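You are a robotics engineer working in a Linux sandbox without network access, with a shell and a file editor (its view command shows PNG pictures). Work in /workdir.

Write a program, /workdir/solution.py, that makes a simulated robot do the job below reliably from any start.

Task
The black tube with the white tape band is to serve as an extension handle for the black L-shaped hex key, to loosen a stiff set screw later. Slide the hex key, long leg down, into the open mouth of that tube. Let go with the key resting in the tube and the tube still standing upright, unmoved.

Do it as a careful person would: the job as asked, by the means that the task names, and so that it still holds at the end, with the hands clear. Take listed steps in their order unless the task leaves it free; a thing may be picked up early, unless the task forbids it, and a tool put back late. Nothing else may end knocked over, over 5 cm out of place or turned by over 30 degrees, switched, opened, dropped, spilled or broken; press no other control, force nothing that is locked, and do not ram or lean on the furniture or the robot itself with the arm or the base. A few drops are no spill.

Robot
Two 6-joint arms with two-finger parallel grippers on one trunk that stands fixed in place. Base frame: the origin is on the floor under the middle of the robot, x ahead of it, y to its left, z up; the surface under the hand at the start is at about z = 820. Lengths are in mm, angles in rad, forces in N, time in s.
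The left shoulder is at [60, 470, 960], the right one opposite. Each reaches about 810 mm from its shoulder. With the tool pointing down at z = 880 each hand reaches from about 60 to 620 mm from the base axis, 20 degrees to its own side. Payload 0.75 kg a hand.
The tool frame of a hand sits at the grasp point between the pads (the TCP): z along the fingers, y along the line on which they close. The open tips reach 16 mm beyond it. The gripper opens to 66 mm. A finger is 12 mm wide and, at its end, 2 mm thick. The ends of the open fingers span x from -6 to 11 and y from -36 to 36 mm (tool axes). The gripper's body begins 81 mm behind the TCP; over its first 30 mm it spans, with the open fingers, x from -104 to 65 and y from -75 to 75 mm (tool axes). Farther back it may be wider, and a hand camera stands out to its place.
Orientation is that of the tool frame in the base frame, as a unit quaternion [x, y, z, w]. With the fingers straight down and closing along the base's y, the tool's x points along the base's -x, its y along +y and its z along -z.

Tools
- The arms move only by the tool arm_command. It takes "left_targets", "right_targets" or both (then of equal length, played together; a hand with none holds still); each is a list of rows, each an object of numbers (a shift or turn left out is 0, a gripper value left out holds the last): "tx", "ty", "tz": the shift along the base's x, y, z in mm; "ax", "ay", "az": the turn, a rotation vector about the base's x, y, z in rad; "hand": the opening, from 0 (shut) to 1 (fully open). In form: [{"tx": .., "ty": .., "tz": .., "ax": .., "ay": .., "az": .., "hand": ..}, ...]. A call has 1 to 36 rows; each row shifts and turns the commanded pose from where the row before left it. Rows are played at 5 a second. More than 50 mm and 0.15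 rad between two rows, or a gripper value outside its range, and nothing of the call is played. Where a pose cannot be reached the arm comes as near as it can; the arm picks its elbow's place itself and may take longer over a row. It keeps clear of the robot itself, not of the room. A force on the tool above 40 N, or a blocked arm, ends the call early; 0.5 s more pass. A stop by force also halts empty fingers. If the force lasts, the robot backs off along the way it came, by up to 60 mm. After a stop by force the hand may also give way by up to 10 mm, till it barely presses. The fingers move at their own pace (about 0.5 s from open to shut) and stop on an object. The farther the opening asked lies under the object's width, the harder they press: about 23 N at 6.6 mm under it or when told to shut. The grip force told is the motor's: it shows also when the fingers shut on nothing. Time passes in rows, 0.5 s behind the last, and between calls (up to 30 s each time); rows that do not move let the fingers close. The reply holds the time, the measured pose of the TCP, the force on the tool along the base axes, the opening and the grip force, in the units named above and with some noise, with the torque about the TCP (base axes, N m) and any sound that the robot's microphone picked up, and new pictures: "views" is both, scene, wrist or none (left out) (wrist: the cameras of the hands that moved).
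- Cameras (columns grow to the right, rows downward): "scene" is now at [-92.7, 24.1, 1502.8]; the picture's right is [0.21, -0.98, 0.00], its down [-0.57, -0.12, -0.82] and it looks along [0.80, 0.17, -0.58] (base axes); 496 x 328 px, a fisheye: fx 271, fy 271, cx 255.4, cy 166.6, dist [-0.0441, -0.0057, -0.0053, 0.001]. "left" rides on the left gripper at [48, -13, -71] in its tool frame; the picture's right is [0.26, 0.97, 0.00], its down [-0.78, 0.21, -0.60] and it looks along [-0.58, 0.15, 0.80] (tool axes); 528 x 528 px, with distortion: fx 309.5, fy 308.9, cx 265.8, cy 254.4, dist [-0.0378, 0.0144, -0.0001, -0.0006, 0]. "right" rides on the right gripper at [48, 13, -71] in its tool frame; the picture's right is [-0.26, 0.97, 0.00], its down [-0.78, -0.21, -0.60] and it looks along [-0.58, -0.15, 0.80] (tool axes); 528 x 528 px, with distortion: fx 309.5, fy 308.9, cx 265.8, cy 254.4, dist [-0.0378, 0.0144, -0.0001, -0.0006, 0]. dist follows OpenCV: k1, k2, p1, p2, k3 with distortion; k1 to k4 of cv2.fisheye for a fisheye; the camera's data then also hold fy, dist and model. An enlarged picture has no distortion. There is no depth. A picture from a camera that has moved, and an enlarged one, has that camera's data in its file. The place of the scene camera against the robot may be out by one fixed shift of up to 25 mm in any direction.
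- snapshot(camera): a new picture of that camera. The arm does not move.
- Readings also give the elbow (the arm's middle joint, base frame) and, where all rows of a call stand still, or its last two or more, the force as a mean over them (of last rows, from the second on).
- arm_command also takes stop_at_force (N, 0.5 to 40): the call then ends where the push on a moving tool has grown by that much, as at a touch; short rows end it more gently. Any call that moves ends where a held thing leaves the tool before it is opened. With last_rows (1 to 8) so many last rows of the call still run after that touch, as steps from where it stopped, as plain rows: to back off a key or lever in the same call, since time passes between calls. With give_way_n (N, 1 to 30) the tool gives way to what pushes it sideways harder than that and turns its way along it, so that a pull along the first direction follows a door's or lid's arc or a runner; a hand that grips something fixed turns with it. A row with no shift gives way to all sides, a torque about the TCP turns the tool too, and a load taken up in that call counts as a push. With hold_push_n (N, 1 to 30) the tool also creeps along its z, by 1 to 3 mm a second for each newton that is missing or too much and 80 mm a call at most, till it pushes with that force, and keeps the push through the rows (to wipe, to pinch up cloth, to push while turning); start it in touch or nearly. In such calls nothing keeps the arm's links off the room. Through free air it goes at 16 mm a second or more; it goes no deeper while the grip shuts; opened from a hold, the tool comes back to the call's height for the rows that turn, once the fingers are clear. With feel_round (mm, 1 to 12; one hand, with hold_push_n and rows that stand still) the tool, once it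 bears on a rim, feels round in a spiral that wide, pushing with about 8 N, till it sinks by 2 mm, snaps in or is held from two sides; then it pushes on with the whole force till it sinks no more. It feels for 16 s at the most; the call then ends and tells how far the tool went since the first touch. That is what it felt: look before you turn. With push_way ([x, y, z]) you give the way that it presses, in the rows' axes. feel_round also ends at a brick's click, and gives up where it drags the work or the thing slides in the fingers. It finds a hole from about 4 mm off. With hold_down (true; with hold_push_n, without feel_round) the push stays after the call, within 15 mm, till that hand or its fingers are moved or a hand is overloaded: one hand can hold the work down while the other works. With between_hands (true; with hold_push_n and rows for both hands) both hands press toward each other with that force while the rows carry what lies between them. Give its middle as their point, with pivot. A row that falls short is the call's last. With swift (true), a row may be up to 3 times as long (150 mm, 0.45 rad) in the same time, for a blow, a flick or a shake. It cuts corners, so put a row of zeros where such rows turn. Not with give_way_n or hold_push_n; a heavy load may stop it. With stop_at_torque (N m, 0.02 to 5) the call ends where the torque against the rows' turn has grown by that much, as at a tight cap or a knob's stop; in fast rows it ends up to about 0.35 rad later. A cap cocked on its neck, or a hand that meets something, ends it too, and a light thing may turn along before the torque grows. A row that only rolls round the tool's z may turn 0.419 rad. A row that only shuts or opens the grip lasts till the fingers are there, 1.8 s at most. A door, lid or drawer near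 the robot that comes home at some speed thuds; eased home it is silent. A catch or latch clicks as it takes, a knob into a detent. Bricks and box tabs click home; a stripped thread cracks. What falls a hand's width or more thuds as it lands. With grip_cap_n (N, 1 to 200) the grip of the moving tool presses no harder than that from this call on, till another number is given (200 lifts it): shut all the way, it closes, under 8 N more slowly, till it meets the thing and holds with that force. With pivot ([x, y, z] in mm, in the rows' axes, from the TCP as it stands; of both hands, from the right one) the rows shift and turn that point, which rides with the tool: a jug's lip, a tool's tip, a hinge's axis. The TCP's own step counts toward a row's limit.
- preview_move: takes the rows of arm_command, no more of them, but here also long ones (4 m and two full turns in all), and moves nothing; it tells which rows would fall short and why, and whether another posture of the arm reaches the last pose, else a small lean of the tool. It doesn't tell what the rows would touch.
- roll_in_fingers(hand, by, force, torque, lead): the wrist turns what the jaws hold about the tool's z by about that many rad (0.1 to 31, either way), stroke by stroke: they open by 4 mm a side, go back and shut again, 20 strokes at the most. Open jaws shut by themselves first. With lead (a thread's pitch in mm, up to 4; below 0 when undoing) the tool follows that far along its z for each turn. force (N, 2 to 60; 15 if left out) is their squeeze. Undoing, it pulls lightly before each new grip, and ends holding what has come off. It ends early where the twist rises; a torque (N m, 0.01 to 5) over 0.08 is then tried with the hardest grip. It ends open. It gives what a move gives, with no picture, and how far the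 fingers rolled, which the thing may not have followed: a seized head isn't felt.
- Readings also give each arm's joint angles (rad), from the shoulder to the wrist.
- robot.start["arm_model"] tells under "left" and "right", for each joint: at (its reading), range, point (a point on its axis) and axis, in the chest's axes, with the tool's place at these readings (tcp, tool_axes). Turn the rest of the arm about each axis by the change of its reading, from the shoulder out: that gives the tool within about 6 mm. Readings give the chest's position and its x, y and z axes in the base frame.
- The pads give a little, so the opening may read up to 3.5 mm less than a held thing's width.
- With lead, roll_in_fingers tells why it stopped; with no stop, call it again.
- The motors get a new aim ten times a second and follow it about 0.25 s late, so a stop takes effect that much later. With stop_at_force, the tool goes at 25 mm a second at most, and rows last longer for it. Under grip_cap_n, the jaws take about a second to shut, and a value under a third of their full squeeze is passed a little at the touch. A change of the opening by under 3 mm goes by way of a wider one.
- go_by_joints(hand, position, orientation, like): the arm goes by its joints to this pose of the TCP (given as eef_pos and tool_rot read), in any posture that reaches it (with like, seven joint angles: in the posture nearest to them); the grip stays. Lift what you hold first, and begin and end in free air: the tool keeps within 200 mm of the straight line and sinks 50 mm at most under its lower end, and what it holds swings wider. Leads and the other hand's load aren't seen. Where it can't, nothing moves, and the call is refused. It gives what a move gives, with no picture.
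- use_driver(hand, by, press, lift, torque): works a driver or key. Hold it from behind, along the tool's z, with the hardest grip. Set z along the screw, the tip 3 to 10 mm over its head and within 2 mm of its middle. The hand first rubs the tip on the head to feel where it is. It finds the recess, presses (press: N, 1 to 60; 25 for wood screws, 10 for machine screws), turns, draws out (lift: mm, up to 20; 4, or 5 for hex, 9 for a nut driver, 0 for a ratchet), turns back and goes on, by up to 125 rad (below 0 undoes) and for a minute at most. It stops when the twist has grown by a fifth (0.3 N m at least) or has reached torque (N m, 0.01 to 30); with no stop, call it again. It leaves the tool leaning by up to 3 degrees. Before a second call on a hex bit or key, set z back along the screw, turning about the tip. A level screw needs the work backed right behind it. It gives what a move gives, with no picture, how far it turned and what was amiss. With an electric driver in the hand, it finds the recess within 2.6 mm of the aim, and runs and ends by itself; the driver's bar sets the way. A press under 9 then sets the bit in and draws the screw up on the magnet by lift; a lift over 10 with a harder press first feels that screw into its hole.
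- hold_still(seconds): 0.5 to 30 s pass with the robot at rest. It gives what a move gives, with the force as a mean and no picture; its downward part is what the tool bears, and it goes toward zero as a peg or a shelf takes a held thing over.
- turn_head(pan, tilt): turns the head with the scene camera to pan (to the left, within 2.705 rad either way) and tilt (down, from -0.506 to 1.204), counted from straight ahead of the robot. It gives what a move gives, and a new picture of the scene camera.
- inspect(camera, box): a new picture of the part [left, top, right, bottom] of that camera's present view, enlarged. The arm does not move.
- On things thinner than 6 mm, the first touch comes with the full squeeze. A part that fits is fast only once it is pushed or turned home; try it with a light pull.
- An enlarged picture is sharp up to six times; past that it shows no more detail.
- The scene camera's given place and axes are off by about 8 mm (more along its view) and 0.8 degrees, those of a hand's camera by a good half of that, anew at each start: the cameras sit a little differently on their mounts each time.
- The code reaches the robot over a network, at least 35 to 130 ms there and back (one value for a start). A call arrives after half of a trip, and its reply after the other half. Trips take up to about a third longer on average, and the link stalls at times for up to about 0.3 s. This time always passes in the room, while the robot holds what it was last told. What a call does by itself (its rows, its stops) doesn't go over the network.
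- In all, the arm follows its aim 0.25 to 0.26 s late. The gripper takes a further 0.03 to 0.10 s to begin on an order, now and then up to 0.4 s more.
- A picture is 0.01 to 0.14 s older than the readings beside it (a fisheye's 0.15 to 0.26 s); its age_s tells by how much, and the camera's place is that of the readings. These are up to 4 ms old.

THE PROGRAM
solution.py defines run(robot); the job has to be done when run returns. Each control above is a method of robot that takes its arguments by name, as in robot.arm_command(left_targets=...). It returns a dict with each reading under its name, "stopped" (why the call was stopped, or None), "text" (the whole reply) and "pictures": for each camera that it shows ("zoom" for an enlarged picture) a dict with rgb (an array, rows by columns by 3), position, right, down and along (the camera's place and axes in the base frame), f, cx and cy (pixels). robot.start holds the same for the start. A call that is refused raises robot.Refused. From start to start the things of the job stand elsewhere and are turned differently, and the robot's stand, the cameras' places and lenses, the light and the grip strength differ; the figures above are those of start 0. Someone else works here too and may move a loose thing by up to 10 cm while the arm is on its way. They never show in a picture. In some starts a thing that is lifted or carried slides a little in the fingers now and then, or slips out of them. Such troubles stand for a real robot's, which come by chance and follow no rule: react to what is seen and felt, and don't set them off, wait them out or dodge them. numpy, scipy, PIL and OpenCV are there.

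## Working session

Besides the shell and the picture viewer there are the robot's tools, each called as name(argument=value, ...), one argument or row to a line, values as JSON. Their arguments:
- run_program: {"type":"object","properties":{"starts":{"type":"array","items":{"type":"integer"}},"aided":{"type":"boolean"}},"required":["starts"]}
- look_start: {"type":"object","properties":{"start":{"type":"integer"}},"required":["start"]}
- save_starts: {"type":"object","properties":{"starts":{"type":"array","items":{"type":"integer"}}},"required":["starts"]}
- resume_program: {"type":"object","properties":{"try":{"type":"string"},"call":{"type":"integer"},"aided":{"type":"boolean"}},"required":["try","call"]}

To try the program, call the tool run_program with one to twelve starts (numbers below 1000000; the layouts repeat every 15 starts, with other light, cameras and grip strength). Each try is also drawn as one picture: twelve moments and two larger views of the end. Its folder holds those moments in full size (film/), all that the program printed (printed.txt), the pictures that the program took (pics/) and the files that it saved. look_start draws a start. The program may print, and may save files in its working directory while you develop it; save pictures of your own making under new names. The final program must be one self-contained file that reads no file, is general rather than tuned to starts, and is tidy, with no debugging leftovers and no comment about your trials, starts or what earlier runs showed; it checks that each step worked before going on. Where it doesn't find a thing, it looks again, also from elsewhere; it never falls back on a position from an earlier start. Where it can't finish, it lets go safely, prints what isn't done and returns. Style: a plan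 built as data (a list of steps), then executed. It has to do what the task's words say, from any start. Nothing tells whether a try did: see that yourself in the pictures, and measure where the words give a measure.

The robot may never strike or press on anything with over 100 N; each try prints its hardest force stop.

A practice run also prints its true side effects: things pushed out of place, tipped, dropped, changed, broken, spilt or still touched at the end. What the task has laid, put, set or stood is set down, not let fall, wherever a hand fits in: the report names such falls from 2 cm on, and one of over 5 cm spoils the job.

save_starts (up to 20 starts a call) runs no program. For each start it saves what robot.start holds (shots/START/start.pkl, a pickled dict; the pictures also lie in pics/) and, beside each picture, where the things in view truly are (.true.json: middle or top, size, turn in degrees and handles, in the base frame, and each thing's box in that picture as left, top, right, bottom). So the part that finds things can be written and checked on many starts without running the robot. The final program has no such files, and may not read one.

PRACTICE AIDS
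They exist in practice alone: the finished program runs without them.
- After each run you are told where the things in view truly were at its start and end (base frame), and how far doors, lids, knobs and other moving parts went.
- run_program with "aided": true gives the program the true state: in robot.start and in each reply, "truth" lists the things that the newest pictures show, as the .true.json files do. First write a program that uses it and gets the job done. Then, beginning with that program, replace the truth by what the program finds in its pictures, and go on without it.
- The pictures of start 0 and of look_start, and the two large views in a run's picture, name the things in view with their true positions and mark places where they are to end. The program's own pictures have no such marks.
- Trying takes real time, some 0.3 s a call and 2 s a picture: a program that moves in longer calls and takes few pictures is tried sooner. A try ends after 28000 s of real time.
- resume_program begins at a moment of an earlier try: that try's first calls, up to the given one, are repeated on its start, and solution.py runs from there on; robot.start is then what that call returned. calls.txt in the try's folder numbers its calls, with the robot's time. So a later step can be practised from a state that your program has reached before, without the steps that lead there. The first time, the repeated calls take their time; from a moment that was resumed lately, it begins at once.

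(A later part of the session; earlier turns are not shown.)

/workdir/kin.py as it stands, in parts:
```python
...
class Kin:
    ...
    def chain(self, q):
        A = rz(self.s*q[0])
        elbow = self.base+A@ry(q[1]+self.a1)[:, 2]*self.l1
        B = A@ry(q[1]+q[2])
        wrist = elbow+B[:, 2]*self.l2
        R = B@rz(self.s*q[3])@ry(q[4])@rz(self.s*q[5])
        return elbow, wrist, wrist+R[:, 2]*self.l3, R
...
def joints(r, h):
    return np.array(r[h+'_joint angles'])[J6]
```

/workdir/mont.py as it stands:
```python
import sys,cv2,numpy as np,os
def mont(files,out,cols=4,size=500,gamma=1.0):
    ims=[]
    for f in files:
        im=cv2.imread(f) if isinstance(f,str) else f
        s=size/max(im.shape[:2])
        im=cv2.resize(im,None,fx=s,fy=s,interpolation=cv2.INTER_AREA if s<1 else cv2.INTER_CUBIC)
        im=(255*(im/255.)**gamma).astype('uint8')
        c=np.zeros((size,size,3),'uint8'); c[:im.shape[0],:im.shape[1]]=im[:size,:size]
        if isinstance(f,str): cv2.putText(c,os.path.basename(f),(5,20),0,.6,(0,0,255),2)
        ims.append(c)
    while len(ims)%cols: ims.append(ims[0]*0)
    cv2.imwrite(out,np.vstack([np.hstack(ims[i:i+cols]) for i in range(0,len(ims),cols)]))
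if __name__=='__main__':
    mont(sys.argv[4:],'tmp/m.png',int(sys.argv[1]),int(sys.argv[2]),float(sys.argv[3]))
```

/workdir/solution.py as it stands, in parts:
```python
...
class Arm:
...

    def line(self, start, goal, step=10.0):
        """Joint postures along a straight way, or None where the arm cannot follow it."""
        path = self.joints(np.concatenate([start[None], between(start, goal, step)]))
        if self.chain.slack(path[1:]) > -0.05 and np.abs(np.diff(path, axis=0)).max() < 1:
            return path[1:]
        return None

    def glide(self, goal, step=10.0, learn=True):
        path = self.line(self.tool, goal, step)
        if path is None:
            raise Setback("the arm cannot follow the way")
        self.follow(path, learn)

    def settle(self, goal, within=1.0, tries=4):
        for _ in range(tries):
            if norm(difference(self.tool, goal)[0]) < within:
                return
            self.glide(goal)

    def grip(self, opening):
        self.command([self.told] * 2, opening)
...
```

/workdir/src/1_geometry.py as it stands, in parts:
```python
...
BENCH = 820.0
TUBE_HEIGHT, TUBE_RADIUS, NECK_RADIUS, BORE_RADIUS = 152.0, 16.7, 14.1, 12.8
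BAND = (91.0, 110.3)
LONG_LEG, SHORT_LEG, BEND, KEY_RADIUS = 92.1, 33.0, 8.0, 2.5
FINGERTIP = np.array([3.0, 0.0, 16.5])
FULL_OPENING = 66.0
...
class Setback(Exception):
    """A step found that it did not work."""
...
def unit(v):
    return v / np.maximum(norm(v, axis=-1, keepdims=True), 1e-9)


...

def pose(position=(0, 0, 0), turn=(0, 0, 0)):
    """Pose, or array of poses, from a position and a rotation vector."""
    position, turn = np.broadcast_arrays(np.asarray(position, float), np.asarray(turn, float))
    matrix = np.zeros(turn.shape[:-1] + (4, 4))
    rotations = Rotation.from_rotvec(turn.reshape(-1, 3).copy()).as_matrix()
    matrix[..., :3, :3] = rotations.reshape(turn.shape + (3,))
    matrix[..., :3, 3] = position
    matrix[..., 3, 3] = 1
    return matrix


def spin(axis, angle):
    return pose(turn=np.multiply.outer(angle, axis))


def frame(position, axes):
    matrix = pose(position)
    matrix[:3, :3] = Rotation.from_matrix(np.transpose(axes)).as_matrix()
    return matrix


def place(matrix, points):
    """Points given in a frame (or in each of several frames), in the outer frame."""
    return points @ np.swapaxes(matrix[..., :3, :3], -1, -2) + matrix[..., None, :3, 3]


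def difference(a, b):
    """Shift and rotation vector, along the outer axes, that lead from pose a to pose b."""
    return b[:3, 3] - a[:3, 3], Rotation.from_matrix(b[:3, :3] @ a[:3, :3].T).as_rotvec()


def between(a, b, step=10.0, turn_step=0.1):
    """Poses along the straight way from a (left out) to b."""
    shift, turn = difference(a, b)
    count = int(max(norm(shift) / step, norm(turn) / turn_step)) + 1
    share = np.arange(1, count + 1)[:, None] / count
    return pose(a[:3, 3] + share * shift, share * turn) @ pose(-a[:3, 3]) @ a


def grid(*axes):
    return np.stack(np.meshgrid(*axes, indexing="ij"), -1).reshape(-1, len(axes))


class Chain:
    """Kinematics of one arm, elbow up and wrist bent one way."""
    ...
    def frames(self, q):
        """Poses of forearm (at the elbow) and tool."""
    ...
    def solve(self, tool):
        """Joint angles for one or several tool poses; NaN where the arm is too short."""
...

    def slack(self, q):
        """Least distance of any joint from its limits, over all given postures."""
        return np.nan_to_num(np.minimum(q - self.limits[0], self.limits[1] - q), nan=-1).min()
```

```bash
cd /workdir && cat > src/2_vision.py <<'EOF'

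# ---------------------------------------------------------------- pictures

Outline = namedtuple("Outline", "pixels normals used")
Fit = namedtuple("Fit", "mean cov hits share")


class View:
    """A picture and its camera's pose (x right, y down, z ahead); hidden pixels are NaN."""

    def __init__(self, picture):
        self.camera = frame(picture["position"], [picture["right"], picture["down"], picture["along"]])
        self.focal = np.array([picture["f"], picture.get("fy", picture["f"])])
        self.centre = np.array([picture["cx"], picture["cy"]])
        self.dist = picture.get("dist")
        self.fisheye = picture.get("model") == "fisheye"
        self.grey = cv2.GaussianBlur(picture["rgb"].astype(np.float32).mean(2), (0, 0), 0.7)

    def at(self, camera):
        view = copy.copy(self)
        view.camera = camera
        return view

    def within(self, thing):
        """The same view in the frame of a thing with the given pose."""
        return self.at(inv(thing) @ self.camera)

    def without(self, *bodies):
        """The same view with convex bodies, each given by points, hidden."""
        mask = np.zeros(self.grey.shape, np.uint8)
        for body in bodies:
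            hull = cv2.convexHull(self.project(body).clip(-5000, 5000).round().astype(np.int32))
            cv2.fillConvexPoly(mask, hull, 1)
        view = copy.copy(self)
        view.grey = np.where(cv2.dilate(mask, np.ones((5, 5), np.uint8)), np.nan, self.grey)
        return view

    def project(self, points):
        local = (points - self.camera[:3, 3]) @ self.camera[:3, :3]
        xy, k = local[..., :2] / np.maximum(local[..., 2:], 1.0), self.dist
        r2 = (xy ** 2).sum(-1, keepdims=True) + 1e-12
        if k is not None and self.fisheye:
            t = np.arctan(np.sqrt(r2))
            xy = xy * t * np.polyval([*k[::-1], 1], t ** 2) / np.sqrt(r2)
        elif k is not None:
            radial = 1 + k[0] * r2 + k[1] * r2 ** 2 + k[4] * r2 ** 3
            xy = xy * (radial + 2 * k[2] * xy[..., 1:] + 2 * k[3] * xy[..., :1]) + r2 * [k[3], k[2]]
        return xy * self.focal + self.centre

    def sample(self, pixels):
        return map_coordinates(self.grey, [pixels[..., 1], pixels[..., 0]], order=1, cval=np.nan)

    def shade(self, points):
        """Logarithm of the brightness at these points in space."""
        return np.log(self.sample(self.project(points)) + 10)


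def mean_seen(values, least=1, axis=0):
    """Mean of the values that are not NaN, filled up with zeros to the least count."""
    return np.nansum(values, axis) / np.maximum(np.isfinite(values).sum(axis), least)


def edge_along(view, points, ahead, dark):
    """Outline through the points, heading for those ahead, with the dark side given."""
    pixels = view.project(points)
    normals = unit(view.project(ahead) - pixels)[:, ::-1] * [1, -1]
    normals *= np.sign(((pixels - view.project(dark)) * normals).sum(1, keepdims=True))
    return Outline(pixels, normals, np.ones(len(pixels), bool))


def joined(outlines):
    return Outline(*map(np.concatenate, zip(*outlines)))


def edge_offsets(view, outline, reach):
    """How far along each normal the picture steps from dark to light, and by how much."""
    span = np.arange(-reach - 2, reach + 2.01, 0.5)
    profile = view.sample(outline.pixels[:, None] + span[:, None] * outline.normals[:, None])
    slope = np.nan_to_num(2 * gaussian_filter1d(profile, 1.2, axis=1, order=1, truncate=3))
    before, here, after, span = slope[:, 3:-5], slope[:, 4:-4], slope[:, 5:-3], span[4:-4]
    peaks = here * ((here >= before) & (here >= after))
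    best = np.arange(len(peaks)), np.argmax(peaks * (1 - 0.4 * (span / reach) ** 2), 1)
    curve = np.minimum(before[best] - 2 * here[best] + after[best], -1e-6)
    return span[best[1]] + 0.25 * ((before[best] - after[best]) / curve).clip(-1, 1), peaks[best]


def fit_outline(outline_of, view_of, mean, cov, start=None, reaches=(12, 6, 3, 2, 2)):
    """Updates an estimate so that the outline, as seen in view_of(estimate), lies on the edges."""
    root = np.linalg.cholesky(cov)
    x = np.array(mean if start is None else start, float)
    for reach in reaches:
        view = view_of(x)
        outline = outline_of(view)
        offsets, strength = edge_offsets(view, outline, reach)
        seen = outline.used & np.isfinite(view.sample(outline.pixels + 2 * outline.normals))
        found = seen & (strength > 3)
        moves = [outline_of(view_of(x + 1e-3 * column)).pixels - outline.pixels for column in root.T]
        slopes = (np.array(moves) * outline.normals).sum(2).T / 1e-3
        misfit = offsets
        for round_ in range(8):
            scale = max(0.6, reach / (2 + round_))
            weights = 0.5 * found / (1 + (misfit / scale) ** 2) ** 2 / scale ** 2
            inverse = inv(slopes.T @ (slopes * weights[:, None]) + np.eye(len(x)))
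            step = inverse @ (slopes.T @ (weights * offsets) - np.linalg.solve(root, x - mean))
            misfit = offsets - slopes @ step
        x = x + root @ step
    hits = int((found & (np.abs(misfit) < 1.2)).sum())
    return Fit(x, root @ inverse @ root.T, hits, hits / max(seen.sum(), 1))


# ---------------------------------------------------------------- shapes
# Key frame: origin where the legs' axes meet, x to the long leg's tip, y to the short leg's end.
# Tube frame: origin in the middle of its foot, z up.

def ring(radius, height, angles):
    radius, height, angles = np.broadcast_arrays(radius, height, angles)
    return np.stack([radius * np.cos(angles), radius * np.sin(angles), height], -1)


def key_spine():
    """Points along the key's axis, and the heading from tip to end at each."""
    long, short = np.linspace(LONG_LEG - 3, BEND, 28), np.linspace(BEND, SHORT_LEG - 2, 12)
    bend = np.radians([15, 30, 45, 60, 75])
    points = np.vstack([np.outer(long, X), BEND * (X + Y) - ring(BEND, 0, np.pi / 2 - bend), np.outer(short, Y)])
    return points, ring(1, 0, np.pi - np.r_[0 * long, bend, 0 * short + np.pi / 2])


KEY_SPINE, KEY_HEADING = key_spine()
KEY_SECTION = ring(2.8, 0, np.arange(6) * np.pi / 3)[:, :2]
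KEY_LEGS = [grid([-3, LONG_LEG], [-3, 3], [-3, 3]), grid([-3, 3], [-3, SHORT_LEG], [-3, 3])]
TUBE_BODY = ring(*grid([TUBE_RADIUS], [0, TUBE_HEIGHT], np.linspace(0, 2 * np.pi, 16)).T)


def finger_body(opening, side, length):
    """Corners of the sections through a finger, from its tip back over this length."""
    back, edge, outer = grid(np.linspace(0, length, 7), [-1, 1], [0, 1]).T
    taper = 0.26 * back
    return FINGERTIP + np.c_[edge * (5 + taper), side * (opening / 2 + outer * (1.5 + taper)), -back]


def finger_outline(view, opening):
    inner, outer, far = np.array([8.0, 0, 16.5]), np.array([8.0, 1.46, 16.5]), np.array([-2.1, 0.05, 16.75])
    edges = [(inner, far, 0.1, 0.9, [0, 1, -1]), (far, far + [-7.9, 1.5, -30], 0.05, 0.8, [1, 0.3, 0]),
             (outer, outer + [5.14, 5.29, -20], 0.1, 1.0, [-1, 0, 0])]
    parts = []
    for side, (a, b, first, last, inward) in product((-1, 1), edges):
        points, mirror = a + np.outer(np.linspace(first, last, 14), b - a) + Y * opening / 2, [1, side, 1]
        parts.append(edge_along(view, *(mirror * (points + d) for d in (0, 0.01 * (b - a), inward))))
    return joined(parts)


def key_outline(view):
    spine = np.vstack([KEY_SPINE, LONG_LEG * X, SHORT_LEG * Y])
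    heading = np.vstack([KEY_HEADING, X, Y])
    across = np.stack([np.cross(Z, heading), 0 * heading + Z], 1)
    corners, middles = view.project(spine[:, None] + KEY_SECTION @ across), view.project(spine)
    onward = unit(view.project(spine + heading) - middles)
    parts, count = [], len(KEY_SPINE)
    for side in (1, -1):
        normals = side * onward[:count, ::-1] * [1, -1]
        outermost = np.argmax((corners[:count] * normals[:, None]).sum(2), 1)
        parts.append(Outline(corners[np.arange(count), outermost], normals, np.ones(count, bool)))
    for end in (-2, -1):
        neighbours = np.roll(corners[end], 1, 0)
        pixels, normals = (corners[end] + neighbours) / 2, unit(neighbours - corners[end])[:, ::-1] * [1, -1]
        normals *= np.sign(((pixels - middles[end]) * normals).sum(1, keepdims=True))
        parts.append(Outline(pixels, normals, normals @ onward[end] > 0.7))
    return joined(parts)


def tube_outline(view):
    eye = view.camera[:3, 3]
    facing, parts = np.arctan2(eye[1], eye[0]), []
    heights = np.r_[np.linspace(12, BAND[0] - 5, 16), np.linspace(136, TUBE_HEIGHT - 2, 8)]
    radii = np.where(heights < BAND[0], TUBE_RADIUS, NECK_RADIUS)
    for side in (1, -1):
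        points = ring(radii, heights, facing + side * np.arccos((radii / norm(eye[:2])).clip(0, 1)))
        parts.append(edge_along(view, points, points + Z, points * Z))
    near = facing + np.radians(np.linspace(-62, 62, 12))
    top = facing + np.radians(np.linspace(-78, 78, 16)) + np.pi * (eye[2] > TUBE_HEIGHT)
    for radius, height, angles, dark in [(NECK_RADIUS, TUBE_HEIGHT, top, -Z), (17.5, 0.5, near, Z),
                                         (16.8, BAND[0], near, -Z), (16.8, BAND[1], near, Z)]:
        points = ring(radius, height, angles)
        parts.append(edge_along(view, points, ring(radius, height, angles + 0.02), points + dark))
    return joined(parts)


# ---------------------------------------------------------------- finding things

def fit_mount(view, opening):
    """The hand camera's true pose in the tool frame, from the open fingers in its picture."""
    def view_of(x):
        return view.at(pose(x[:3]) @ view.camera @ pose(turn=x[3:]))

    outline = finger_outline(view, opening)
    moves = [finger_outline(view_of(x), opening).pixels - outline.pixels for x in np.eye(6)[:3]]
    shifts = grid(*[np.arange(-12, 12.1, 1.5)] * 3)
    pixels = outline.pixels + np.tensordot(shifts, moves, 1)
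    light, dark = (np.log(view.sample(pixels + gap * outline.normals) + 10) for gap in (3, -3))
    best = shifts[np.argmax(np.nansum((light - dark).clip(-0.3, 0.6), 1))]
    fit = fit_outline(lambda seen: finger_outline(seen, opening), view_of, np.zeros(6),
                      np.diag([4, 4, 4, 0.005, 0.005, 0.005]) ** 2, np.r_[best, 0, 0, 0], (8, 4, 2, 2))
    return view_of(fit.mean).camera if fit.share > 0.5 else None


def key_guesses(view, centre, half, cell=1.5):
    """Likely poses of a key lying within a square on the bench: thin dark lines that form an L."""
    def ahead(image, x, y):
        return np.roll(image, (-round(y / cell), -round(x / cell)), (0, 1))

    def smear(image, x, y):
        return cv2.blur(image, (int(x / cell) | 1, int(y / cell) | 1))

    count = int(1.2 * half / cell)
    ticks = np.arange(-count, count + 1) * cell
    middle = np.r_[centre[:2], BENCH + KEY_RADIUS]
    flat = view.shade(middle + grid(ticks, ticks, [0])).reshape(len(ticks), -1).T.astype(np.float32)
    bright = np.percentile(np.nan_to_num(flat), 90)
    guesses = []
    for degrees in range(0, 180, 3):
        turned = cv2.getRotationMatrix2D((count, count), degrees, 1)
        image = cv2.warpAffine(flat, turned, flat.shape, borderValue=np.nan)
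        sides = [np.minimum(ahead(image, *gap), ahead(image, *-gap)) for gap in 7 * np.eye(2)[::-1]]
        lines = [((side - image) / 0.6).clip(0, 1) * ((side - bright + 0.6) / 0.2).clip(0, 1) for side in sides]
        long, short = (smear(np.nan_to_num(line, nan=0.3), *size) for line, size in zip(lines, [(80, 1), (1, 22)]))
        on_x, on_y = (smear(np.nan_to_num(line), *size) for line, size in zip(lines, [(8, 1), (1, 8)]))
        for x, y in product((1, -1), repeat=2):
            score = (ahead(long, 50 * x, 0) * (0.4 + 0.6 * ahead(short, 0, 20 * y))
                     - 0.15 * (ahead(on_x, 103 * x, 0) + ahead(on_x, -11 * x, 0))
                     - 0.1 * (ahead(on_y, 0, 43 * y) + ahead(on_y, 0, -11 * y)))
            _, best, _, (column, row) = cv2.minMaxLoc(score)
            guesses.append((best, pose(middle, Z * np.radians(degrees))
                            @ frame([ticks[column], ticks[row], 0], np.diag([x, y, x * y]))))
    return [guess for score, guess in sorted(guesses, key=lambda pair: -pair[0])[:3] if score > 0.35]


def tube_guesses(view, centre, half, lifts=(0,), cell=3.0):
    """Likely poses of the tube within a square: a dark upright with a white band."""
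    ticks = np.arange(-half, half + 1, cell)
    feet = grid(ticks, ticks, lifts) + np.r_[centre[:2], BENCH]
    near = unit((view.camera[:3, 3] - feet) * [1, 1, 0])
    aside = np.cross(Z, near)

    def shades(heights, spots):
        return view.shade(np.array([feet + z * Z + a * near + b * aside for z in heights for a, b in spots]))

    face = [(16, 0), (11, 12), (11, -12)]
    band = shades([94, 101, 107], face)
    dark = np.vstack([shades([15, 40, 65, 86, 115], face), shades([135, 148], [(14, 0), (9, 10), (9, -10)])])
    beside = np.vstack([shades([10, 40, 70, 117, 145], [(0, 22), (0, -22)]), shades([-10], [(17, 0)]),
                        shades([TUBE_HEIGHT + 5], [(-16, 0)])])
    white, black = mean_seen(band), mean_seen(dark)
    score = (0.3 * mean_seen(((band - black) / 0.9).clip(-1, 1), len(band))
             + 0.4 * mean_seen(((white - dark) / 0.9).clip(-1, 1), 12)
             + 0.3 * mean_seen(((beside - black) / 0.7).clip(-1, 1), 5))
    guesses = []
    while len(guesses) < 3 and score.max() > 0.6:
        foot = feet[np.argmax(score)]
        guesses.append(pose(foot))
        score[norm(feet - foot, axis=1) < 15] = 0
    return guesses


def refine(view, outline_of, guesses):
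    """The guess whose outline fits best once shifted and turned on the bench, or None."""
    def thing(guess, x):
        return pose(guess[:3, 3] + x[:3], x[3:]) @ pose(-guess[:3, 3]) @ guess

    cov = np.diag([8, 8, 1, 0.012, 0.012, 0.1]) ** 2
    fits = [(fit_outline(outline_of, lambda x: view.within(thing(guess, x)), np.zeros(6), cov,
                         reaches=(6, 3, 2)), guess) for guess in guesses]
    good = [(fit, guess) for fit, guess in fits if fit.share > 0.65 and fit.hits > 35]
    if not good:
        return None
    fit, guess = max(good, key=lambda pair: pair[0].hits)
    return thing(guess, fit.mean * [1, 1, 0, 0, 0, 1])


def hold_guess(view, hold):
    """The key's pose in the tool frame, among slid and turned ones, that best covers dark lines."""
    grip = pose(FINGERTIP - KEY_RADIUS * Z)
    options = grid(np.arange(-8, 8.1, 2), np.arange(-1.4, 1.41, 0.07), np.arange(-0.6, 0.61, 0.1))
    holds = (grip @ spin(Y, options[:, 2]) @ spin(X, options[:, 1]) @ pose(np.outer(options[:, 0], X))
             @ inv(grip) @ hold)
    spine = place(holds, KEY_SPINE)
    aside = 4.5 * unit(np.cross(place(holds, KEY_SPINE + KEY_HEADING) - spine, spine - view.camera[:3, 3]))
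    middle = view.shade(spine)
    contrast = sum(((view.shade(spine + side * aside) - middle) / 0.6).clip(-0.5, 1) for side in (1, -1))
    return holds[np.argmax(mean_seen(contrast, 20, axis=1) - 0.1 * norm(options * [0.05, 1, 1], axis=1))]

EOF
cat > src/3_arm.py <<'EOF'

# ---------------------------------------------------------------- arm

class Arm:
    """One arm, with estimates of its joints' errors, sag and friction."""

    SAG = np.array([0, -22, -6, 0, 3, 0]) * 1e-3
    FRICTION = np.array([2.5, 17, 6, 2, 3, 3]) * 1e-3
    JITTER = np.array([2, 2, 2.5, 4, 3, 5]) * 1e-3

    def __init__(self, robot, hand):
        self.robot, self.hand = robot, hand
        self.chain = Chain(robot.start, hand)
        self.read(robot.start)
        self.told = self.chain.tool(self.q)
        self.lag = np.c_[self.SAG, self.FRICTION]
        self.lag_cov = np.array([np.diag([friction / 2, friction / 3]) ** 2 for friction in self.FRICTION])
        self.offset, self.offset_cov = np.zeros(6), np.diag([0.02, 0.015, 0.015, 0.04, 0.03, 0.05]) ** 2
        self.mount = None

    def read(self, reply):
        self.q = np.array(reply[self.hand + "_joint angles"])[Chain.JOINTS]
        self.opening = reply[self.hand + "_width"]

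    @property
    def posture(self):
        return self.q + self.offset

    @property
    def tool(self):
        return self.chain.tool(self.posture)

    @property
    def holds_key(self):
        return 2.5 < self.opening < 7

    def calibrate(self, picture):
        self.mount = fit_mount(View(picture).within(self.chain.tool(self.q)), self.opening)

    def look(self):
        """A new view from the hand's camera in the tool frame, the fingers hidden."""
        view = View(self.robot.snapshot(camera=self.hand)["pictures"][self.hand]).at(self.mount)
        return view.without(*(finger_body(self.opening, side, 55) for side in (1, -1)))

    def command(self, poses, opening=None):
        """Plays the poses as rows; raises Setback if the robot stops short."""
        rows, hand = [], {} if opening is None else {"hand": opening / FULL_OPENING}
        for goal in poses:
            for step in between(self.told, goal, 48.0, 0.145):
                change = np.r_[difference(self.told, step)].tolist()
                rows.append(dict(zip(("tx", "ty", "tz", "ax", "ay", "az"), change), **hand))
                self.told = step
        for first in range(0, len(rows), 36):
            reply = self.robot.arm_command(**{self.hand + "_targets": rows[first:first + 36]})
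            self.read(reply)
            if reply["stopped"]:
                self.told = self.chain.tool(self.q)
                raise Setback(reply["stopped"])

    def anchor(self):
        """Gives the robot its present aim as an absolute pose, so that no error of the rows remains."""
        aim = self.chain.tool(self.q + self.lag[:, 0])
        self.read(self.robot.go_by_joints(
            hand=self.hand, position=aim[:3, 3].tolist(), like=np.insert(self.q, 2, 0).tolist(),
            orientation=Rotation.from_matrix(aim[:3, :3]).as_quat().tolist()))
        self.told = aim

    def follow(self, postures, learn=True):
        """Runs through the postures, leading each joint by its sag and its friction."""
        path = np.vstack([self.q, postures - self.offset])
        ways = np.sign(np.diff(path, axis=0)) * (np.ptp(path, axis=0) > 1.2e-3)
        leads = self.lag[:, 0] + ways * self.lag[:, 1]
        aims = np.vstack([path[0] + leads[0], path[1:] + leads])
        self.command(self.chain.tool(aims))
        if learn:
            self.learn_lag(aims[-1] - self.q, self.q - path[0], ways[-1])

    def learn_lag(self, lead, travel, way):
        """Kalman update of each joint's sag and friction from the lead that it came to rest with."""
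        drift = self.FRICTION * min(0.03 + 0.5 * norm(travel), 0.4)
        for j in range(6):
            cov = self.lag_cov[j] + np.diag([drift[j], drift[j] / 2]) ** 2
            slid = np.sign(travel[j]) if 2.5e-3 < abs(travel[j]) < 0.02 else way[j]
            if slid:
                model = np.array([1.0, slid])
                gain = cov @ model / (model @ cov @ model + self.JITTER[j] ** 2)
                self.lag[j] += gain * (lead[j] - model @ self.lag[j])
                cov = cov - np.outer(gain, model @ cov)
            self.lag_cov[j] = cov
        self.lag[:, 1] = self.lag[:, 1].clip(0.2 * self.FRICTION, 3 * self.FRICTION)

    def glide(self, goal, step=10.0, learn=True):
        path = self.chain.line(self.tool, goal, step)
        if self.chain.slack(path) < -0.08:
            raise Setback("the arm cannot follow the way")
        self.follow(path, learn)

    def settle(self, goal, within=1.5, tries=4):
        for _ in range(tries):
            if norm(difference(self.tool, goal)[0]) < within:
                return
            self.glide(goal)

    def touch_down(self, goal):
        """Goes down till the bench stops the hand; returns how far above the goal that was."""
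        for depth in (2.5, 4.5, 6.5, 8.5):
            self.glide(pose(-depth * Z) @ goal, 4.0, learn=False)
            height = self.tool[2, 3] - goal[2, 3]
            if height + depth > 2:
                return height
        raise Setback("the bench is not where it was seen")

    def grip(self, opening):
        """Eases the joints and sets the fingers."""
        self.command([self.chain.tool(self.q + self.lag[:, 0])])
        self.command([self.told] * 2, opening)


class Tracker:
    """Follows a thing on the bench with a hand's camera, and with it the errors of that arm's joints."""

    def __init__(self, arm, thing, outline_of, guesses_of):
        self.arm, self.thing, self.outline_of, self.guesses_of = arm, thing, outline_of, guesses_of
        self.cov = None

    def moved(self, x):
        return pose(self.thing[:3, 3] + x[6:9], x[9] * Z) @ pose(-self.thing[:3, 3]) @ self.thing

    def fit(self, view, cov, start=None):
        def view_of(x):
            return view.within(inv(self.arm.chain.tool(self.arm.q + x[:6])) @ self.moved(x))

        return fit_outline(self.outline_of, view_of, np.r_[self.arm.offset, np.zeros(4)], cov, start)

    def accept(self, fit):
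        if fit.share < 0.55 or fit.hits < 16:
            return False
        self.thing, self.cov = self.moved(fit.mean), fit.cov
        self.arm.offset, self.arm.offset_cov = fit.mean[:6], fit.cov[:6, :6]
        return True

    def track(self, view):
        """Refines the thing's pose from a view in the tool frame; False if it is not seen there."""
        drift = np.diag(np.r_[[0.002] * 6, 0.4, 0.4, 0.2, 0.002]) ** 2
        return self.cov is not None and self.accept(self.fit(view, self.cov + drift))

    def find(self, view, half):
        """Like track, but searches the square around the thing's last place."""
        cov = np.diag(np.r_[[0.008] * 6, 30, 30, 1.5, 0.2]) ** 2
        cov[:6, :6] += self.arm.offset_cov
        last, self.cov = self.thing, None
        for guess in self.guesses_of(view.within(inv(self.arm.tool)), last[:3, 3], half):
            lift = guess[2, 3] - last[2, 3]
            self.thing = pose(-lift * Z) @ guess
            if self.accept(self.fit(view, cov, np.r_[self.arm.offset, lift * Z, 0])):
                return True
        self.thing = last
        return False

EOF
python - <<'EOF'
import re
p='/workdir/src/1_geometry.py'
s=open(p).read()
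s=s.replace('''    def slack(self, q):''','''    def line(self, start, goal, step=10.0):
        """Postures along the straight way between two tool poses, the start left out."""
        path = self.solve(np.concatenate([start[None], between(start, goal, step)]))
        return np.unwrap(path, axis=0)[1:]

    def sweep(self, start, goal, via=()):
        """Postures that turn the wrist joints evenly while the tool runs straight through the via points."""
        corners = np.vstack([self.tool(start)[:3, 3], *via, self.tool(goal)[:3, 3]])
        lengths = np.r_[0, np.cumsum(norm(np.diff(corners, axis=0), axis=1) + 1)]
        share = np.linspace(0, 1, int(max(lengths[-1] / 25, norm(goal - start) / 0.13)) + 3)
        points = np.transpose([np.interp(share * lengths[-1], lengths, axis) for axis in corners.T])
        path = start + share[:, None] * (goal - start)
        for _ in range(5):
            reached = self.tool(path[:, None] + 1e-4 * np.eye(4, 6, -1))[..., :3, 3]
            slopes = (reached[:, 1:] - reached[:, :1]) / 1e-4
            pull = slopes @ (points - reached[:, 0])[..., None]
            path[:, :3] += np.linalg.solve(slopes @ slopes.swapaxes(1, 2) + 70 ** 2 * np.eye(3), pull)[..., 0]
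        return path[1:]

    def slack(self, q):''')
s=s.replace("BORE_RADIUS = 152.0, 16.7, 14.1, 12.8","BORE_RADIUS = 152.0, 16.7, 14.1, 12.8")
open(p,'w').write(s)
EOF
cat > src/4_plan.py <<'EOF'

# ---------------------------------------------------------------- planning

Grasp = namedtuple("Grasp", "arm hold put_down")
Entry = namedtuple("Entry", "heading cost")

WORK_AREA = np.array([[310, -260], [520, 260]])
FURNITURE = np.array([
    [[550, 260, 0], [700, 450, 2000]],     # post behind the bench
    [[690, -900, 0], [1500, 900, 2000]],   # machine
    [[470, -900, 0], [700, -370, 1200]],   # fixtures on the right
    [[250, 560, 0], [700, 900, 960]],      # fixtures on the left
    [[-500, -380, 0], [110, 380, 2000]],   # the robot's trunk
])
HAND_BODY = np.vstack([
    grid(np.linspace(-104, 65, 9), np.linspace(-75, 75, 8), [-81]),
    grid(np.linspace(-104, 65, 9), [-75, 75], [-105, -130]),
    grid([-104, 65], np.linspace(-55, 55, 6), [-105, -130]),
    grid([32, 65], [-30, 0, 30], [-60]),
    ring(*grid([50], [-155, -180, -205, -230], np.arange(12) * np.pi / 6).T),
])
FOREARM = ring(*grid([45], [150, 200, 250, 300], np.arange(8) * np.pi / 4).T)
OPENING_TO_GRASP, OPENING_TO_RELEASE = 22.0, 28.0
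ABOVE_MOUTH, RELEASE_GAP, LOOK_BACK, CARRY_HEIGHT = LONG_LEG + 14, 2.5, 115.0, 18.0


def parking(arm):
    return pose([230, -450 * arm.chain.side, 1070], np.pi * Y)


def backed(tool, distance):
    return tool @ pose(-np.multiply.outer(distance, Z))


def hold_for(key, spot, along, lean=0.0):
    """The lying key's pose in the tool frame when taken at a spot, the tool's x along the given way."""
    along = unit(key[:3, :3] @ along * [1, 1, 0])
    tips = np.r_[place(key, spot[None])[0, :2], key[2, 3] - KEY_RADIUS + 5 * abs(np.sin(lean))]
    return inv(frame(tips, [along, np.cross(along, Z), -Z]) @ spin(Y, lean) @ pose(-FINGERTIP)) @ key


def end_hold(key):
    """The hold by the short leg's end, which leaves the long leg free and in the camera's sight."""
    return hold_for(key, (SHORT_LEG - 4) * Y, -Y)


def hanging(tube, heading, height=0.0, back=0.0, hold=None):
    """The key's pose, long leg down the tube's axis and short leg on the rim, raised and drawn back."""
    short = ring(1, 0, heading)
    key = frame(tube[:3, 3] + (TUBE_HEIGHT + KEY_RADIUS + height) * Z, [-Z, short, np.cross(short, Z)])
    return key @ pose(-back * np.sign(hold[2, 2]) * Z) @ inv(hold)


class Planner:
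    """Chooses grasps and ways that keep the hand off the tube and the furniture."""

    def __init__(self, arms, tube):
        self.arms, self.tube = arms, tube

    def tube_gap(self, points):
        local = points - self.tube[:3, 3]
        out, up = norm(local[..., :2], axis=-1), local[..., 2]
        return np.minimum(*(np.hypot((out - radius).clip(0), (up - height).clip(0))
                            for radius, height in [(NECK_RADIUS, TUBE_HEIGHT), (TUBE_RADIUS + 1, 130)]))

    def clearance(self, arm, postures, opening, hold=None, fingers_touch=False):
        """For each posture, the least gap between the arm, with what it holds, and the surroundings."""
        forearm, tool = arm.chain.frames(np.nan_to_num(np.atleast_2d(postures)))
        tips = [finger_body(opening, side, 90) for side in (1, -1)]
        tips += [] if hold is None else [place(hold, np.vstack([KEY_SPINE[::3], LONG_LEG * X]))]
        body = np.concatenate([place(tool, HAND_BODY), place(forearm, FOREARM)], 1)
        points = np.concatenate([body, place(tool, np.vstack(tips))], 1)
        idle = parking(self.arms[arm is self.arms[0]])[:3, 3] + [[-300, -80, -20], [110, 80, 400]]
        gaps = [self.tube_gap(points), (body if fingers_touch else points)[..., 2] - BENCH]
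        gaps += [norm(points - points.clip(*box), axis=-1) for box in [*FURNITURE, idle]]
        return np.min([gap.min(1) for gap in gaps], 0)

    def route(self, arm, goal, hold=None, margin=30.0):
        """Postures from where the arm is to a tool pose, by the shortest clear way found."""
        start, end = arm.posture, arm.chain.solve(goal)
        if arm.chain.slack(end) < 0:
            raise Setback("a pose is out of reach")
        ends = np.array([arm.tool[:3, 3], goal[:3, 3]])
        gaps = self.clearance(arm, [start, end], arm.opening, hold)
        rng = np.random.default_rng(0)
        for spread in np.linspace(0, 150, 80):
            via = ends[0] + np.sort(rng.uniform(-0.2, 1.2, (2, 1)), 0).clip(0, 1) * (ends[1] - ends[0])
            via += spread * (rng.normal(0, 0.5, (2, 3)) + 0.7 * Z)
            if hold is not None:
                bounds = np.vstack([WORK_AREA, ends[:, :2]])
                via[:, :2] = via[:, :2].clip(bounds.min(0), bounds.max(0))
            path = arm.chain.sweep(start, end, via)
            travelled = norm(arm.chain.tool(path)[:, None, :3, 3] - ends, axis=-1)
            needed = np.minimum(margin, (gaps - 3 + 0.2 * travelled).min(1))
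            if (arm.chain.slack(path) > min(arm.chain.slack(start), 0) - 0.02
                    and np.abs(np.diff(path, axis=0)).max() < 0.35
                    and (self.clearance(arm, path, arm.opening, hold) > needed).all()):
                return path
        raise Setback("no clear way was found")

    def entry(self, arm, hold, spare=0.08):
        """The short leg's heading with which this arm best lowers the key into the tube, or None."""
        entries = []
        for heading in np.arange(0, 2 * np.pi, 0.13):
            seated = hanging(self.tube, heading, hold=hold)
            poses = np.array([hanging(self.tube, heading, ABOVE_MOUTH, LOOK_BACK, hold),
                              hanging(self.tube, heading, ABOVE_MOUTH, hold=hold), backed(seated, 70), seated])
            postures = arm.chain.solve(poses)
            slack = arm.chain.slack(postures)
            if slack < spare or np.ptp(postures, axis=0).max() > 1.5:
                continue
            gaps = self.clearance(arm, postures, OPENING_TO_RELEASE)
            if gaps[:3].min() > 25 and gaps[3] > 5:
                outside = norm(poses[0, :2, 3] - poses[0, :2, 3].clip(*WORK_AREA))
                entries.append(Entry(heading, outside / 150 - 3 * min(slack, 0.4)
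                                     + 0.5 * np.ptp(postures, axis=0).sum() - np.minimum(gaps[:3], 60).min() / 100
                                     + 0.05 * norm(postures[0] - arm.posture)))
        return min(entries, key=lambda entry: entry.cost, default=None)

    def grasp_margin(self, arm, key, hold):
        """By how much, in mm, a grasp and the way down to it are clear and within reach."""
        postures = arm.chain.solve(backed(key @ inv(hold), np.array([0, 30, 60])))
        slack = arm.chain.slack(postures)
        if slack < 0 or np.ptp(postures, axis=0).max() > 1:
            return -1.0
        return min(250 * slack, self.clearance(arm, postures, OPENING_TO_GRASP, fingers_touch=True).min())

    def grasp(self, key, margin):
        """The end hold if an arm can take it, else a hold by which to move the key first."""
        hold = end_hold(key)
        finishers = [arm for arm in self.arms if self.entry(arm, hold, 0.12)]
        if not finishers:
            raise Setback("no arm reaches the tube's mouth")
        arm = max(finishers, key=lambda arm: self.grasp_margin(arm, key, hold))
        if self.grasp_margin(arm, key, hold) > margin:
            return Grasp(arm, hold, None)
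        spots = [(s * X, X) for s in (16, 32, 48, 64, 80)] + [(s * Y, Y) for s in (20, 28)]
        options = []
        for arm, (spot, along), side, lean in product(self.arms, spots, (1, -1), (0, 0.25, -0.25, 0.5, -0.5)):
            hold = hold_for(key, spot, side * along, lean)
            room = self.grasp_margin(arm, key, hold)
            if room > 8:
                options.append((min(room, 45) - 25 * abs(lean) - 0.1 * norm(spot - 35 * X), arm, hold))
        for _, arm, hold in sorted(options, key=lambda option: -option[0])[:12]:
            target = self.resting_place(arm, key, hold, finishers)
            if target is not None:
                return Grasp(arm, hold, target)
        raise Setback("the key cannot be taken where it lies")

    def resting_place(self, arm, key, hold, finishers):
        """The nearest pose to which the key can be carried low, and from which it can be taken by its end."""
        options = grid(*np.linspace(*WORK_AREA + [[45, 45], [-45, -45]], 7).T, np.arange(-2.4, 2.5, 0.4))
        middle = place(key, np.array([[40.0, 10, 0]]))[0] * [1, 1, 0]
        order = np.argsort(norm(options[:, :2] - middle[:2], axis=1) + 70 * np.abs(options[:, 2]))
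        lift, lying = pose(CARRY_HEIGHT * Z), key @ inv(hold)
        least = min(self.grasp_margin(arm, key, hold), 30) - 3
        for x, y, turn in options[order]:
            target = pose([x, y, 0], turn * Z) @ pose(-middle) @ key
            if (self.tube_gap(place(target, KEY_SPINE)).min() < 70 or self.grasp_margin(arm, target, hold) < 30
                    or max(self.grasp_margin(other, target, end_hold(target)) for other in finishers) < 45):
                continue
            path = arm.chain.line(lift @ lying, lift @ target @ inv(hold), 15.0)
            if arm.chain.slack(path) > 0.03 and self.clearance(arm, path, 5, hold, True).min() > least:
                return target
        return None

EOF
cat > dev_off.py <<'EOF'
import pickle, time, glob, json, sys
for f in sorted(glob.glob('/workdir/src/[1-5]_*.py')): exec(compile(open(f).read(), f, 'exec'))
np.set_printoptions(precision=2, suppress=True, linewidth=200)
LAY = [(345,95,-23,427,-85),(396,77,14,285,-98),(343,117,126,376,-3),(370,273,-16,409,-141),(381,233,-31,539,-46),(447,214,-161,418,129),(294,21,57,465,-178),(370,143,-3,479,132),(514,182,173,322,-21),(546,147,-9,433,5),(404,237,43,436,-158),(318,104,74,506,-20),(468,58,62,420,-191),(478,53,95,397,33),(283,220,-51,312,61)]
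def key_pose(x, y, yaw, flip=False):
    return pose([x, y, 822.5], Z*np.radians(yaw)) @ spin(X, np.pi*flip) @ frame([44.6, -15.1, 0], np.diag([-1., 1, -1]))
class Fake:
    def __init__(s, n): s.start = pickle.load(open(f'/workdir/shots/{n}/start.pkl', 'rb'))
def draw(view, outline_of, rgb, k=1):
    im = cv2.resize((255*(rgb[..., ::-1]/255)**.7).astype('uint8'), None, fx=k, fy=k, interpolation=cv2.INTER_CUBIC)
    o = outline_of(view); off, st = edge_offsets(view, o, 2)
    seen = np.isfinite(view.sample(o.pixels+2*o.normals)) & o.used
    for p, s, h in zip(o.pixels, seen, (np.abs(off) < 1.2) & (st > 3)):
        if np.abs(p).max() < 3000: cv2.circle(im, tuple(((p*k+(k-1)/2)*16).astype(int).tolist()), 20, (255, 128, 0) if not s else (0, 255, 0) if h else (0, 0, 255), -1, cv2.LINE_AA, 4)
    return im
EOF
cat > o1.py <<'EOF'
exec(open('dev_off.py').read())
rb = Fake(0); arms = [Arm(rb, 'left'), Arm(rb, 'right')]
for i, (x, y, yaw, tx, ty) in enumerate(LAY):
    t0 = time.time()
    P = Planner(arms, pose([tx, ty, BENCH])); key = key_pose(x, y, yaw)
    try:
        g = P.grasp(key, 20)
    except Setback as e:
        print(i, e); continue
    t1 = time.time()
    arm = g.arm; tool = key @ inv(g.hold)
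    print(i, arm.hand, 'margin %.0f' % P.grasp_margin(arm, key, g.hold), tool[:3, 3], 'lean %.2f' % np.arccos(-tool[2, 2]), None if g.put_down is None else np.r_[difference(key, g.put_down)][[0,1,5]], 'dt %.1f' % (t1-t0), end=' ')
    if g.put_down is None:
        e = P.entry(arm, g.hold); arm.q = arm.chain.solve(pose(30*Z) @ tool); arm.opening = 4.4
        look = hanging(P.tube, e.heading, ABOVE_MOUTH, LOOK_BACK, g.hold)
        try:
            r = P.route(arm, look, g.hold); print(len(r), r[-1], look[:2,3], 'dt %.1f' % (time.time()-t1), end='')
        except Setback as e: print(e, end='')
    print()
EOF
python o1.py
```

```text
0 left margin 72 [392.66  93.13 836.5 ] lean 0.00 None dt 0.2 27 [ 0.56  0.34  1.72  1.95  0.97 -0.61] [442.01  47.06] dt 0.1
1 left margin 76 [435.19 104.19 836.5 ] lean 0.00 None dt 0.1 28 [ 0.63  0.53  1.41  1.64  1.39 -0.37] [368.19   5.65] dt 0.1
2 left margin 65 [303.11 143.15 836.5 ] lean nan None dt 0.2 18 [ 0.44  0.11  2.07  1.92  1.11 -0.69] [391.01 129.06] dt 0.1
3 left margin 32 [417.53 276.95 836.5 ] lean 0.00 None dt 0.2 26 [ 0.69  0.4   1.63  2.02  0.85 -0.63] [424.01  -8.94] dt 0.3
4 left margin 52 [386.59 212.02 836.5 ] lean 0.00 [-18.26   2.39   0.4 ] dt 0.4 
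5 the key cannot be taken where it lies
6 left margin 66 [304.12  67.61 836.5 ] lean 0.00 None dt 0.2 24 [ 0.74  0.51  1.44  2.1   0.67 -0.64] [462.76 -45.11] dt 0.1
7 left margin 49 [346.84 129.09 836.5 ] lean nan [-17.73  93.64   0.4 ] dt 0.4 
8 left margin 34 [467.67 170.66 836.5 ] lean 0.00 None dt 0.2 17 [ 0.46  0.26  1.86  1.72  1.33 -0.56] [375.75 100.56] dt 0.8
9 left margin 48 [527.44 134.65 836.5 ] lean 0.00 [-151.46   18.14    0.4 ] dt 0.4 
10 left margin 26 [425.09 279.78 836.5 ] lean 0.00 None dt 0.2 32 [ 0.68  0.49  1.47  1.96  0.84 -0.55] [451.01 -25.94] dt 0.4
11 left margin 76 [314.05 151.53 836.5 ] lean 0.00 None dt 0.2 24 [ 0.55  0.18  1.97  2.35  0.75 -0.93] [469.67 107.85] dt 0.2
12 left margin 37 [474.02 105.31 836.5 ] lean 0.00 None dt 0.1 26 [ 0.76  0.52  1.42  1.99  0.76 -0.56] [435.01 -58.94] dt 0.1
13 left margin 8 [490.09  88.06 838.32] lean 0.50 [-47.68 156.97  -0.  ] dt 0.4 
14 left margin 36 [260.94 223.24 836.5 ] lean 0.00 [87.13  9.4  -1.2 ] dt 0.6 /workdir/o1.py:12: RuntimeWarning: invalid value encountered in arccos
  print(i, arm.hand, 'margin %.0f' % P.grasp_margin(arm, key, g.hold), tool[:3, 3], 'lean %.2f' % np.arccos(-tool[2, 2]), None if g.put_down is None else np.r_[difference(key, g.put_down)][[0,1,5]], 'dt %.1f' % (t1-t0), end=' ')
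```

```bash
cd /workdir && python mont.py 4 330 0.8 shots/5/pics/000_left.png shots/5/pics/000_right.png shots/14/pics/000_left.png shots/14/pics/000_right.png shots/4/pics/000_left.png shots/8/pics/000_left.png shots/12/pics/000_left.png shots/7/pics/000_left.png; ls shots/5/pics
```

```text
000_left.json
000_left.png
000_left.true.json
000_right.json
000_right.png
000_right.true.json
000_scene.json
000_scene.png
000_scene.true.json
```

View /workdir/tmp/m.png

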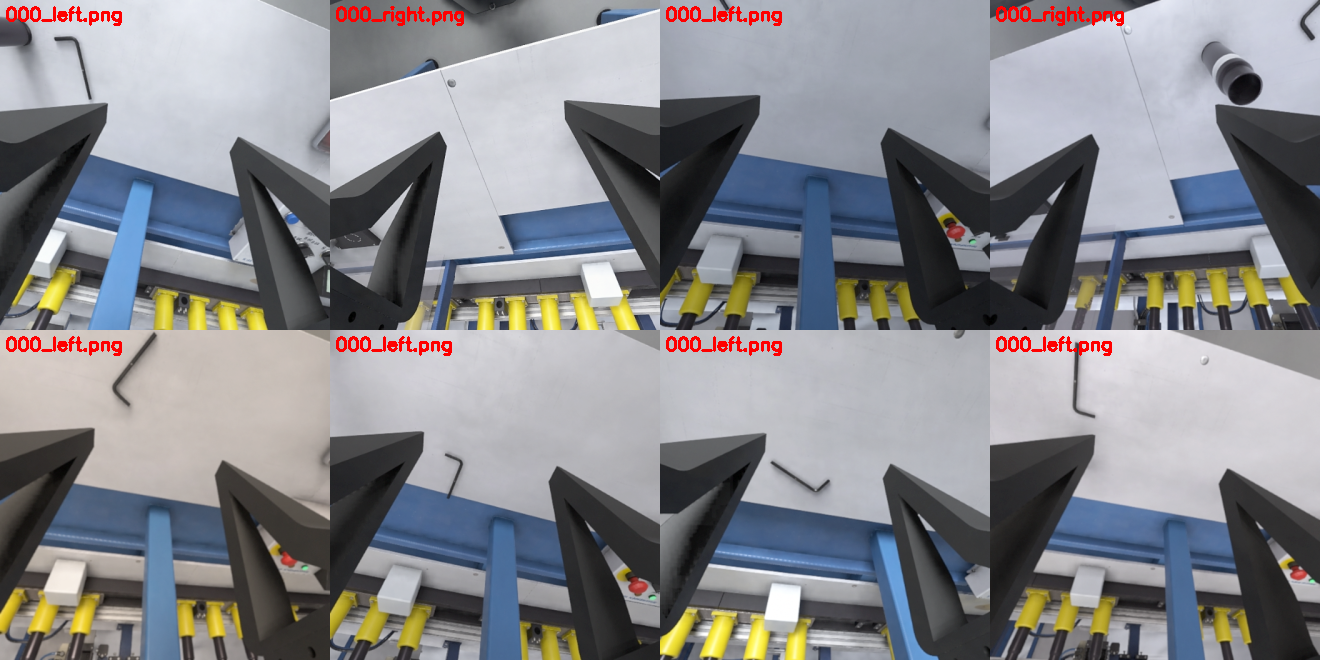

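```bash
cd /workdir && cat > o2.py <<'EOF'
exec(open('dev_off.py').read())
for s,(u,v) in {5:(141,181),14:(157,179),4:(159,178),8:(173,188),7:(187,191),0:(365*330/620,410*330/620)}.items():
    V=View(Fake(s).start['pictures']['left'])
    for z in (820,800):
        G=grid(np.arange(450,900,2.),np.arange(150,600,2.),[z]); d=norm(V.project(G)-np.array([u,v])*528/330,axis=1)
        print(s,G[d.argmin()],end=' ')
    print(V.camera[:3,3])
EOF
python o2.py
```

```text
5 [658. 382. 820.] 5 [676. 384. 800.] [ 349.8  360.2 1150.3]
14 [588. 362. 820.] 14 [606. 366. 800.] [ 306.9  307.3 1133.9]
4 [610. 304. 820.] 4 [628. 308. 800.] [ 336.1  245.4 1134.5]
8 [600. 314. 820.] 8 [618. 320. 800.] [ 301.5  217.4 1134.6]
7 [596. 368. 820.] 7 [616. 376. 800.] [ 289.8  232.8 1141.9]
0 [638. 290. 820.] 0 [662. 302. 800.] [ 222.5   95.6 1150.6]
```

```bash
cd /workdir && python mont.py 3 420 0.6 runs/002_start0/pics/040_zoom.png runs/004_start9/pics/006_zoom.png runs/004_start9/pics/008_zoom.png runs/004_start9/pics/011_zoom.png $(ls runs/004_start9/pics/*zoom.png | tail -5 | head -2)
```

```text
(no output)
```

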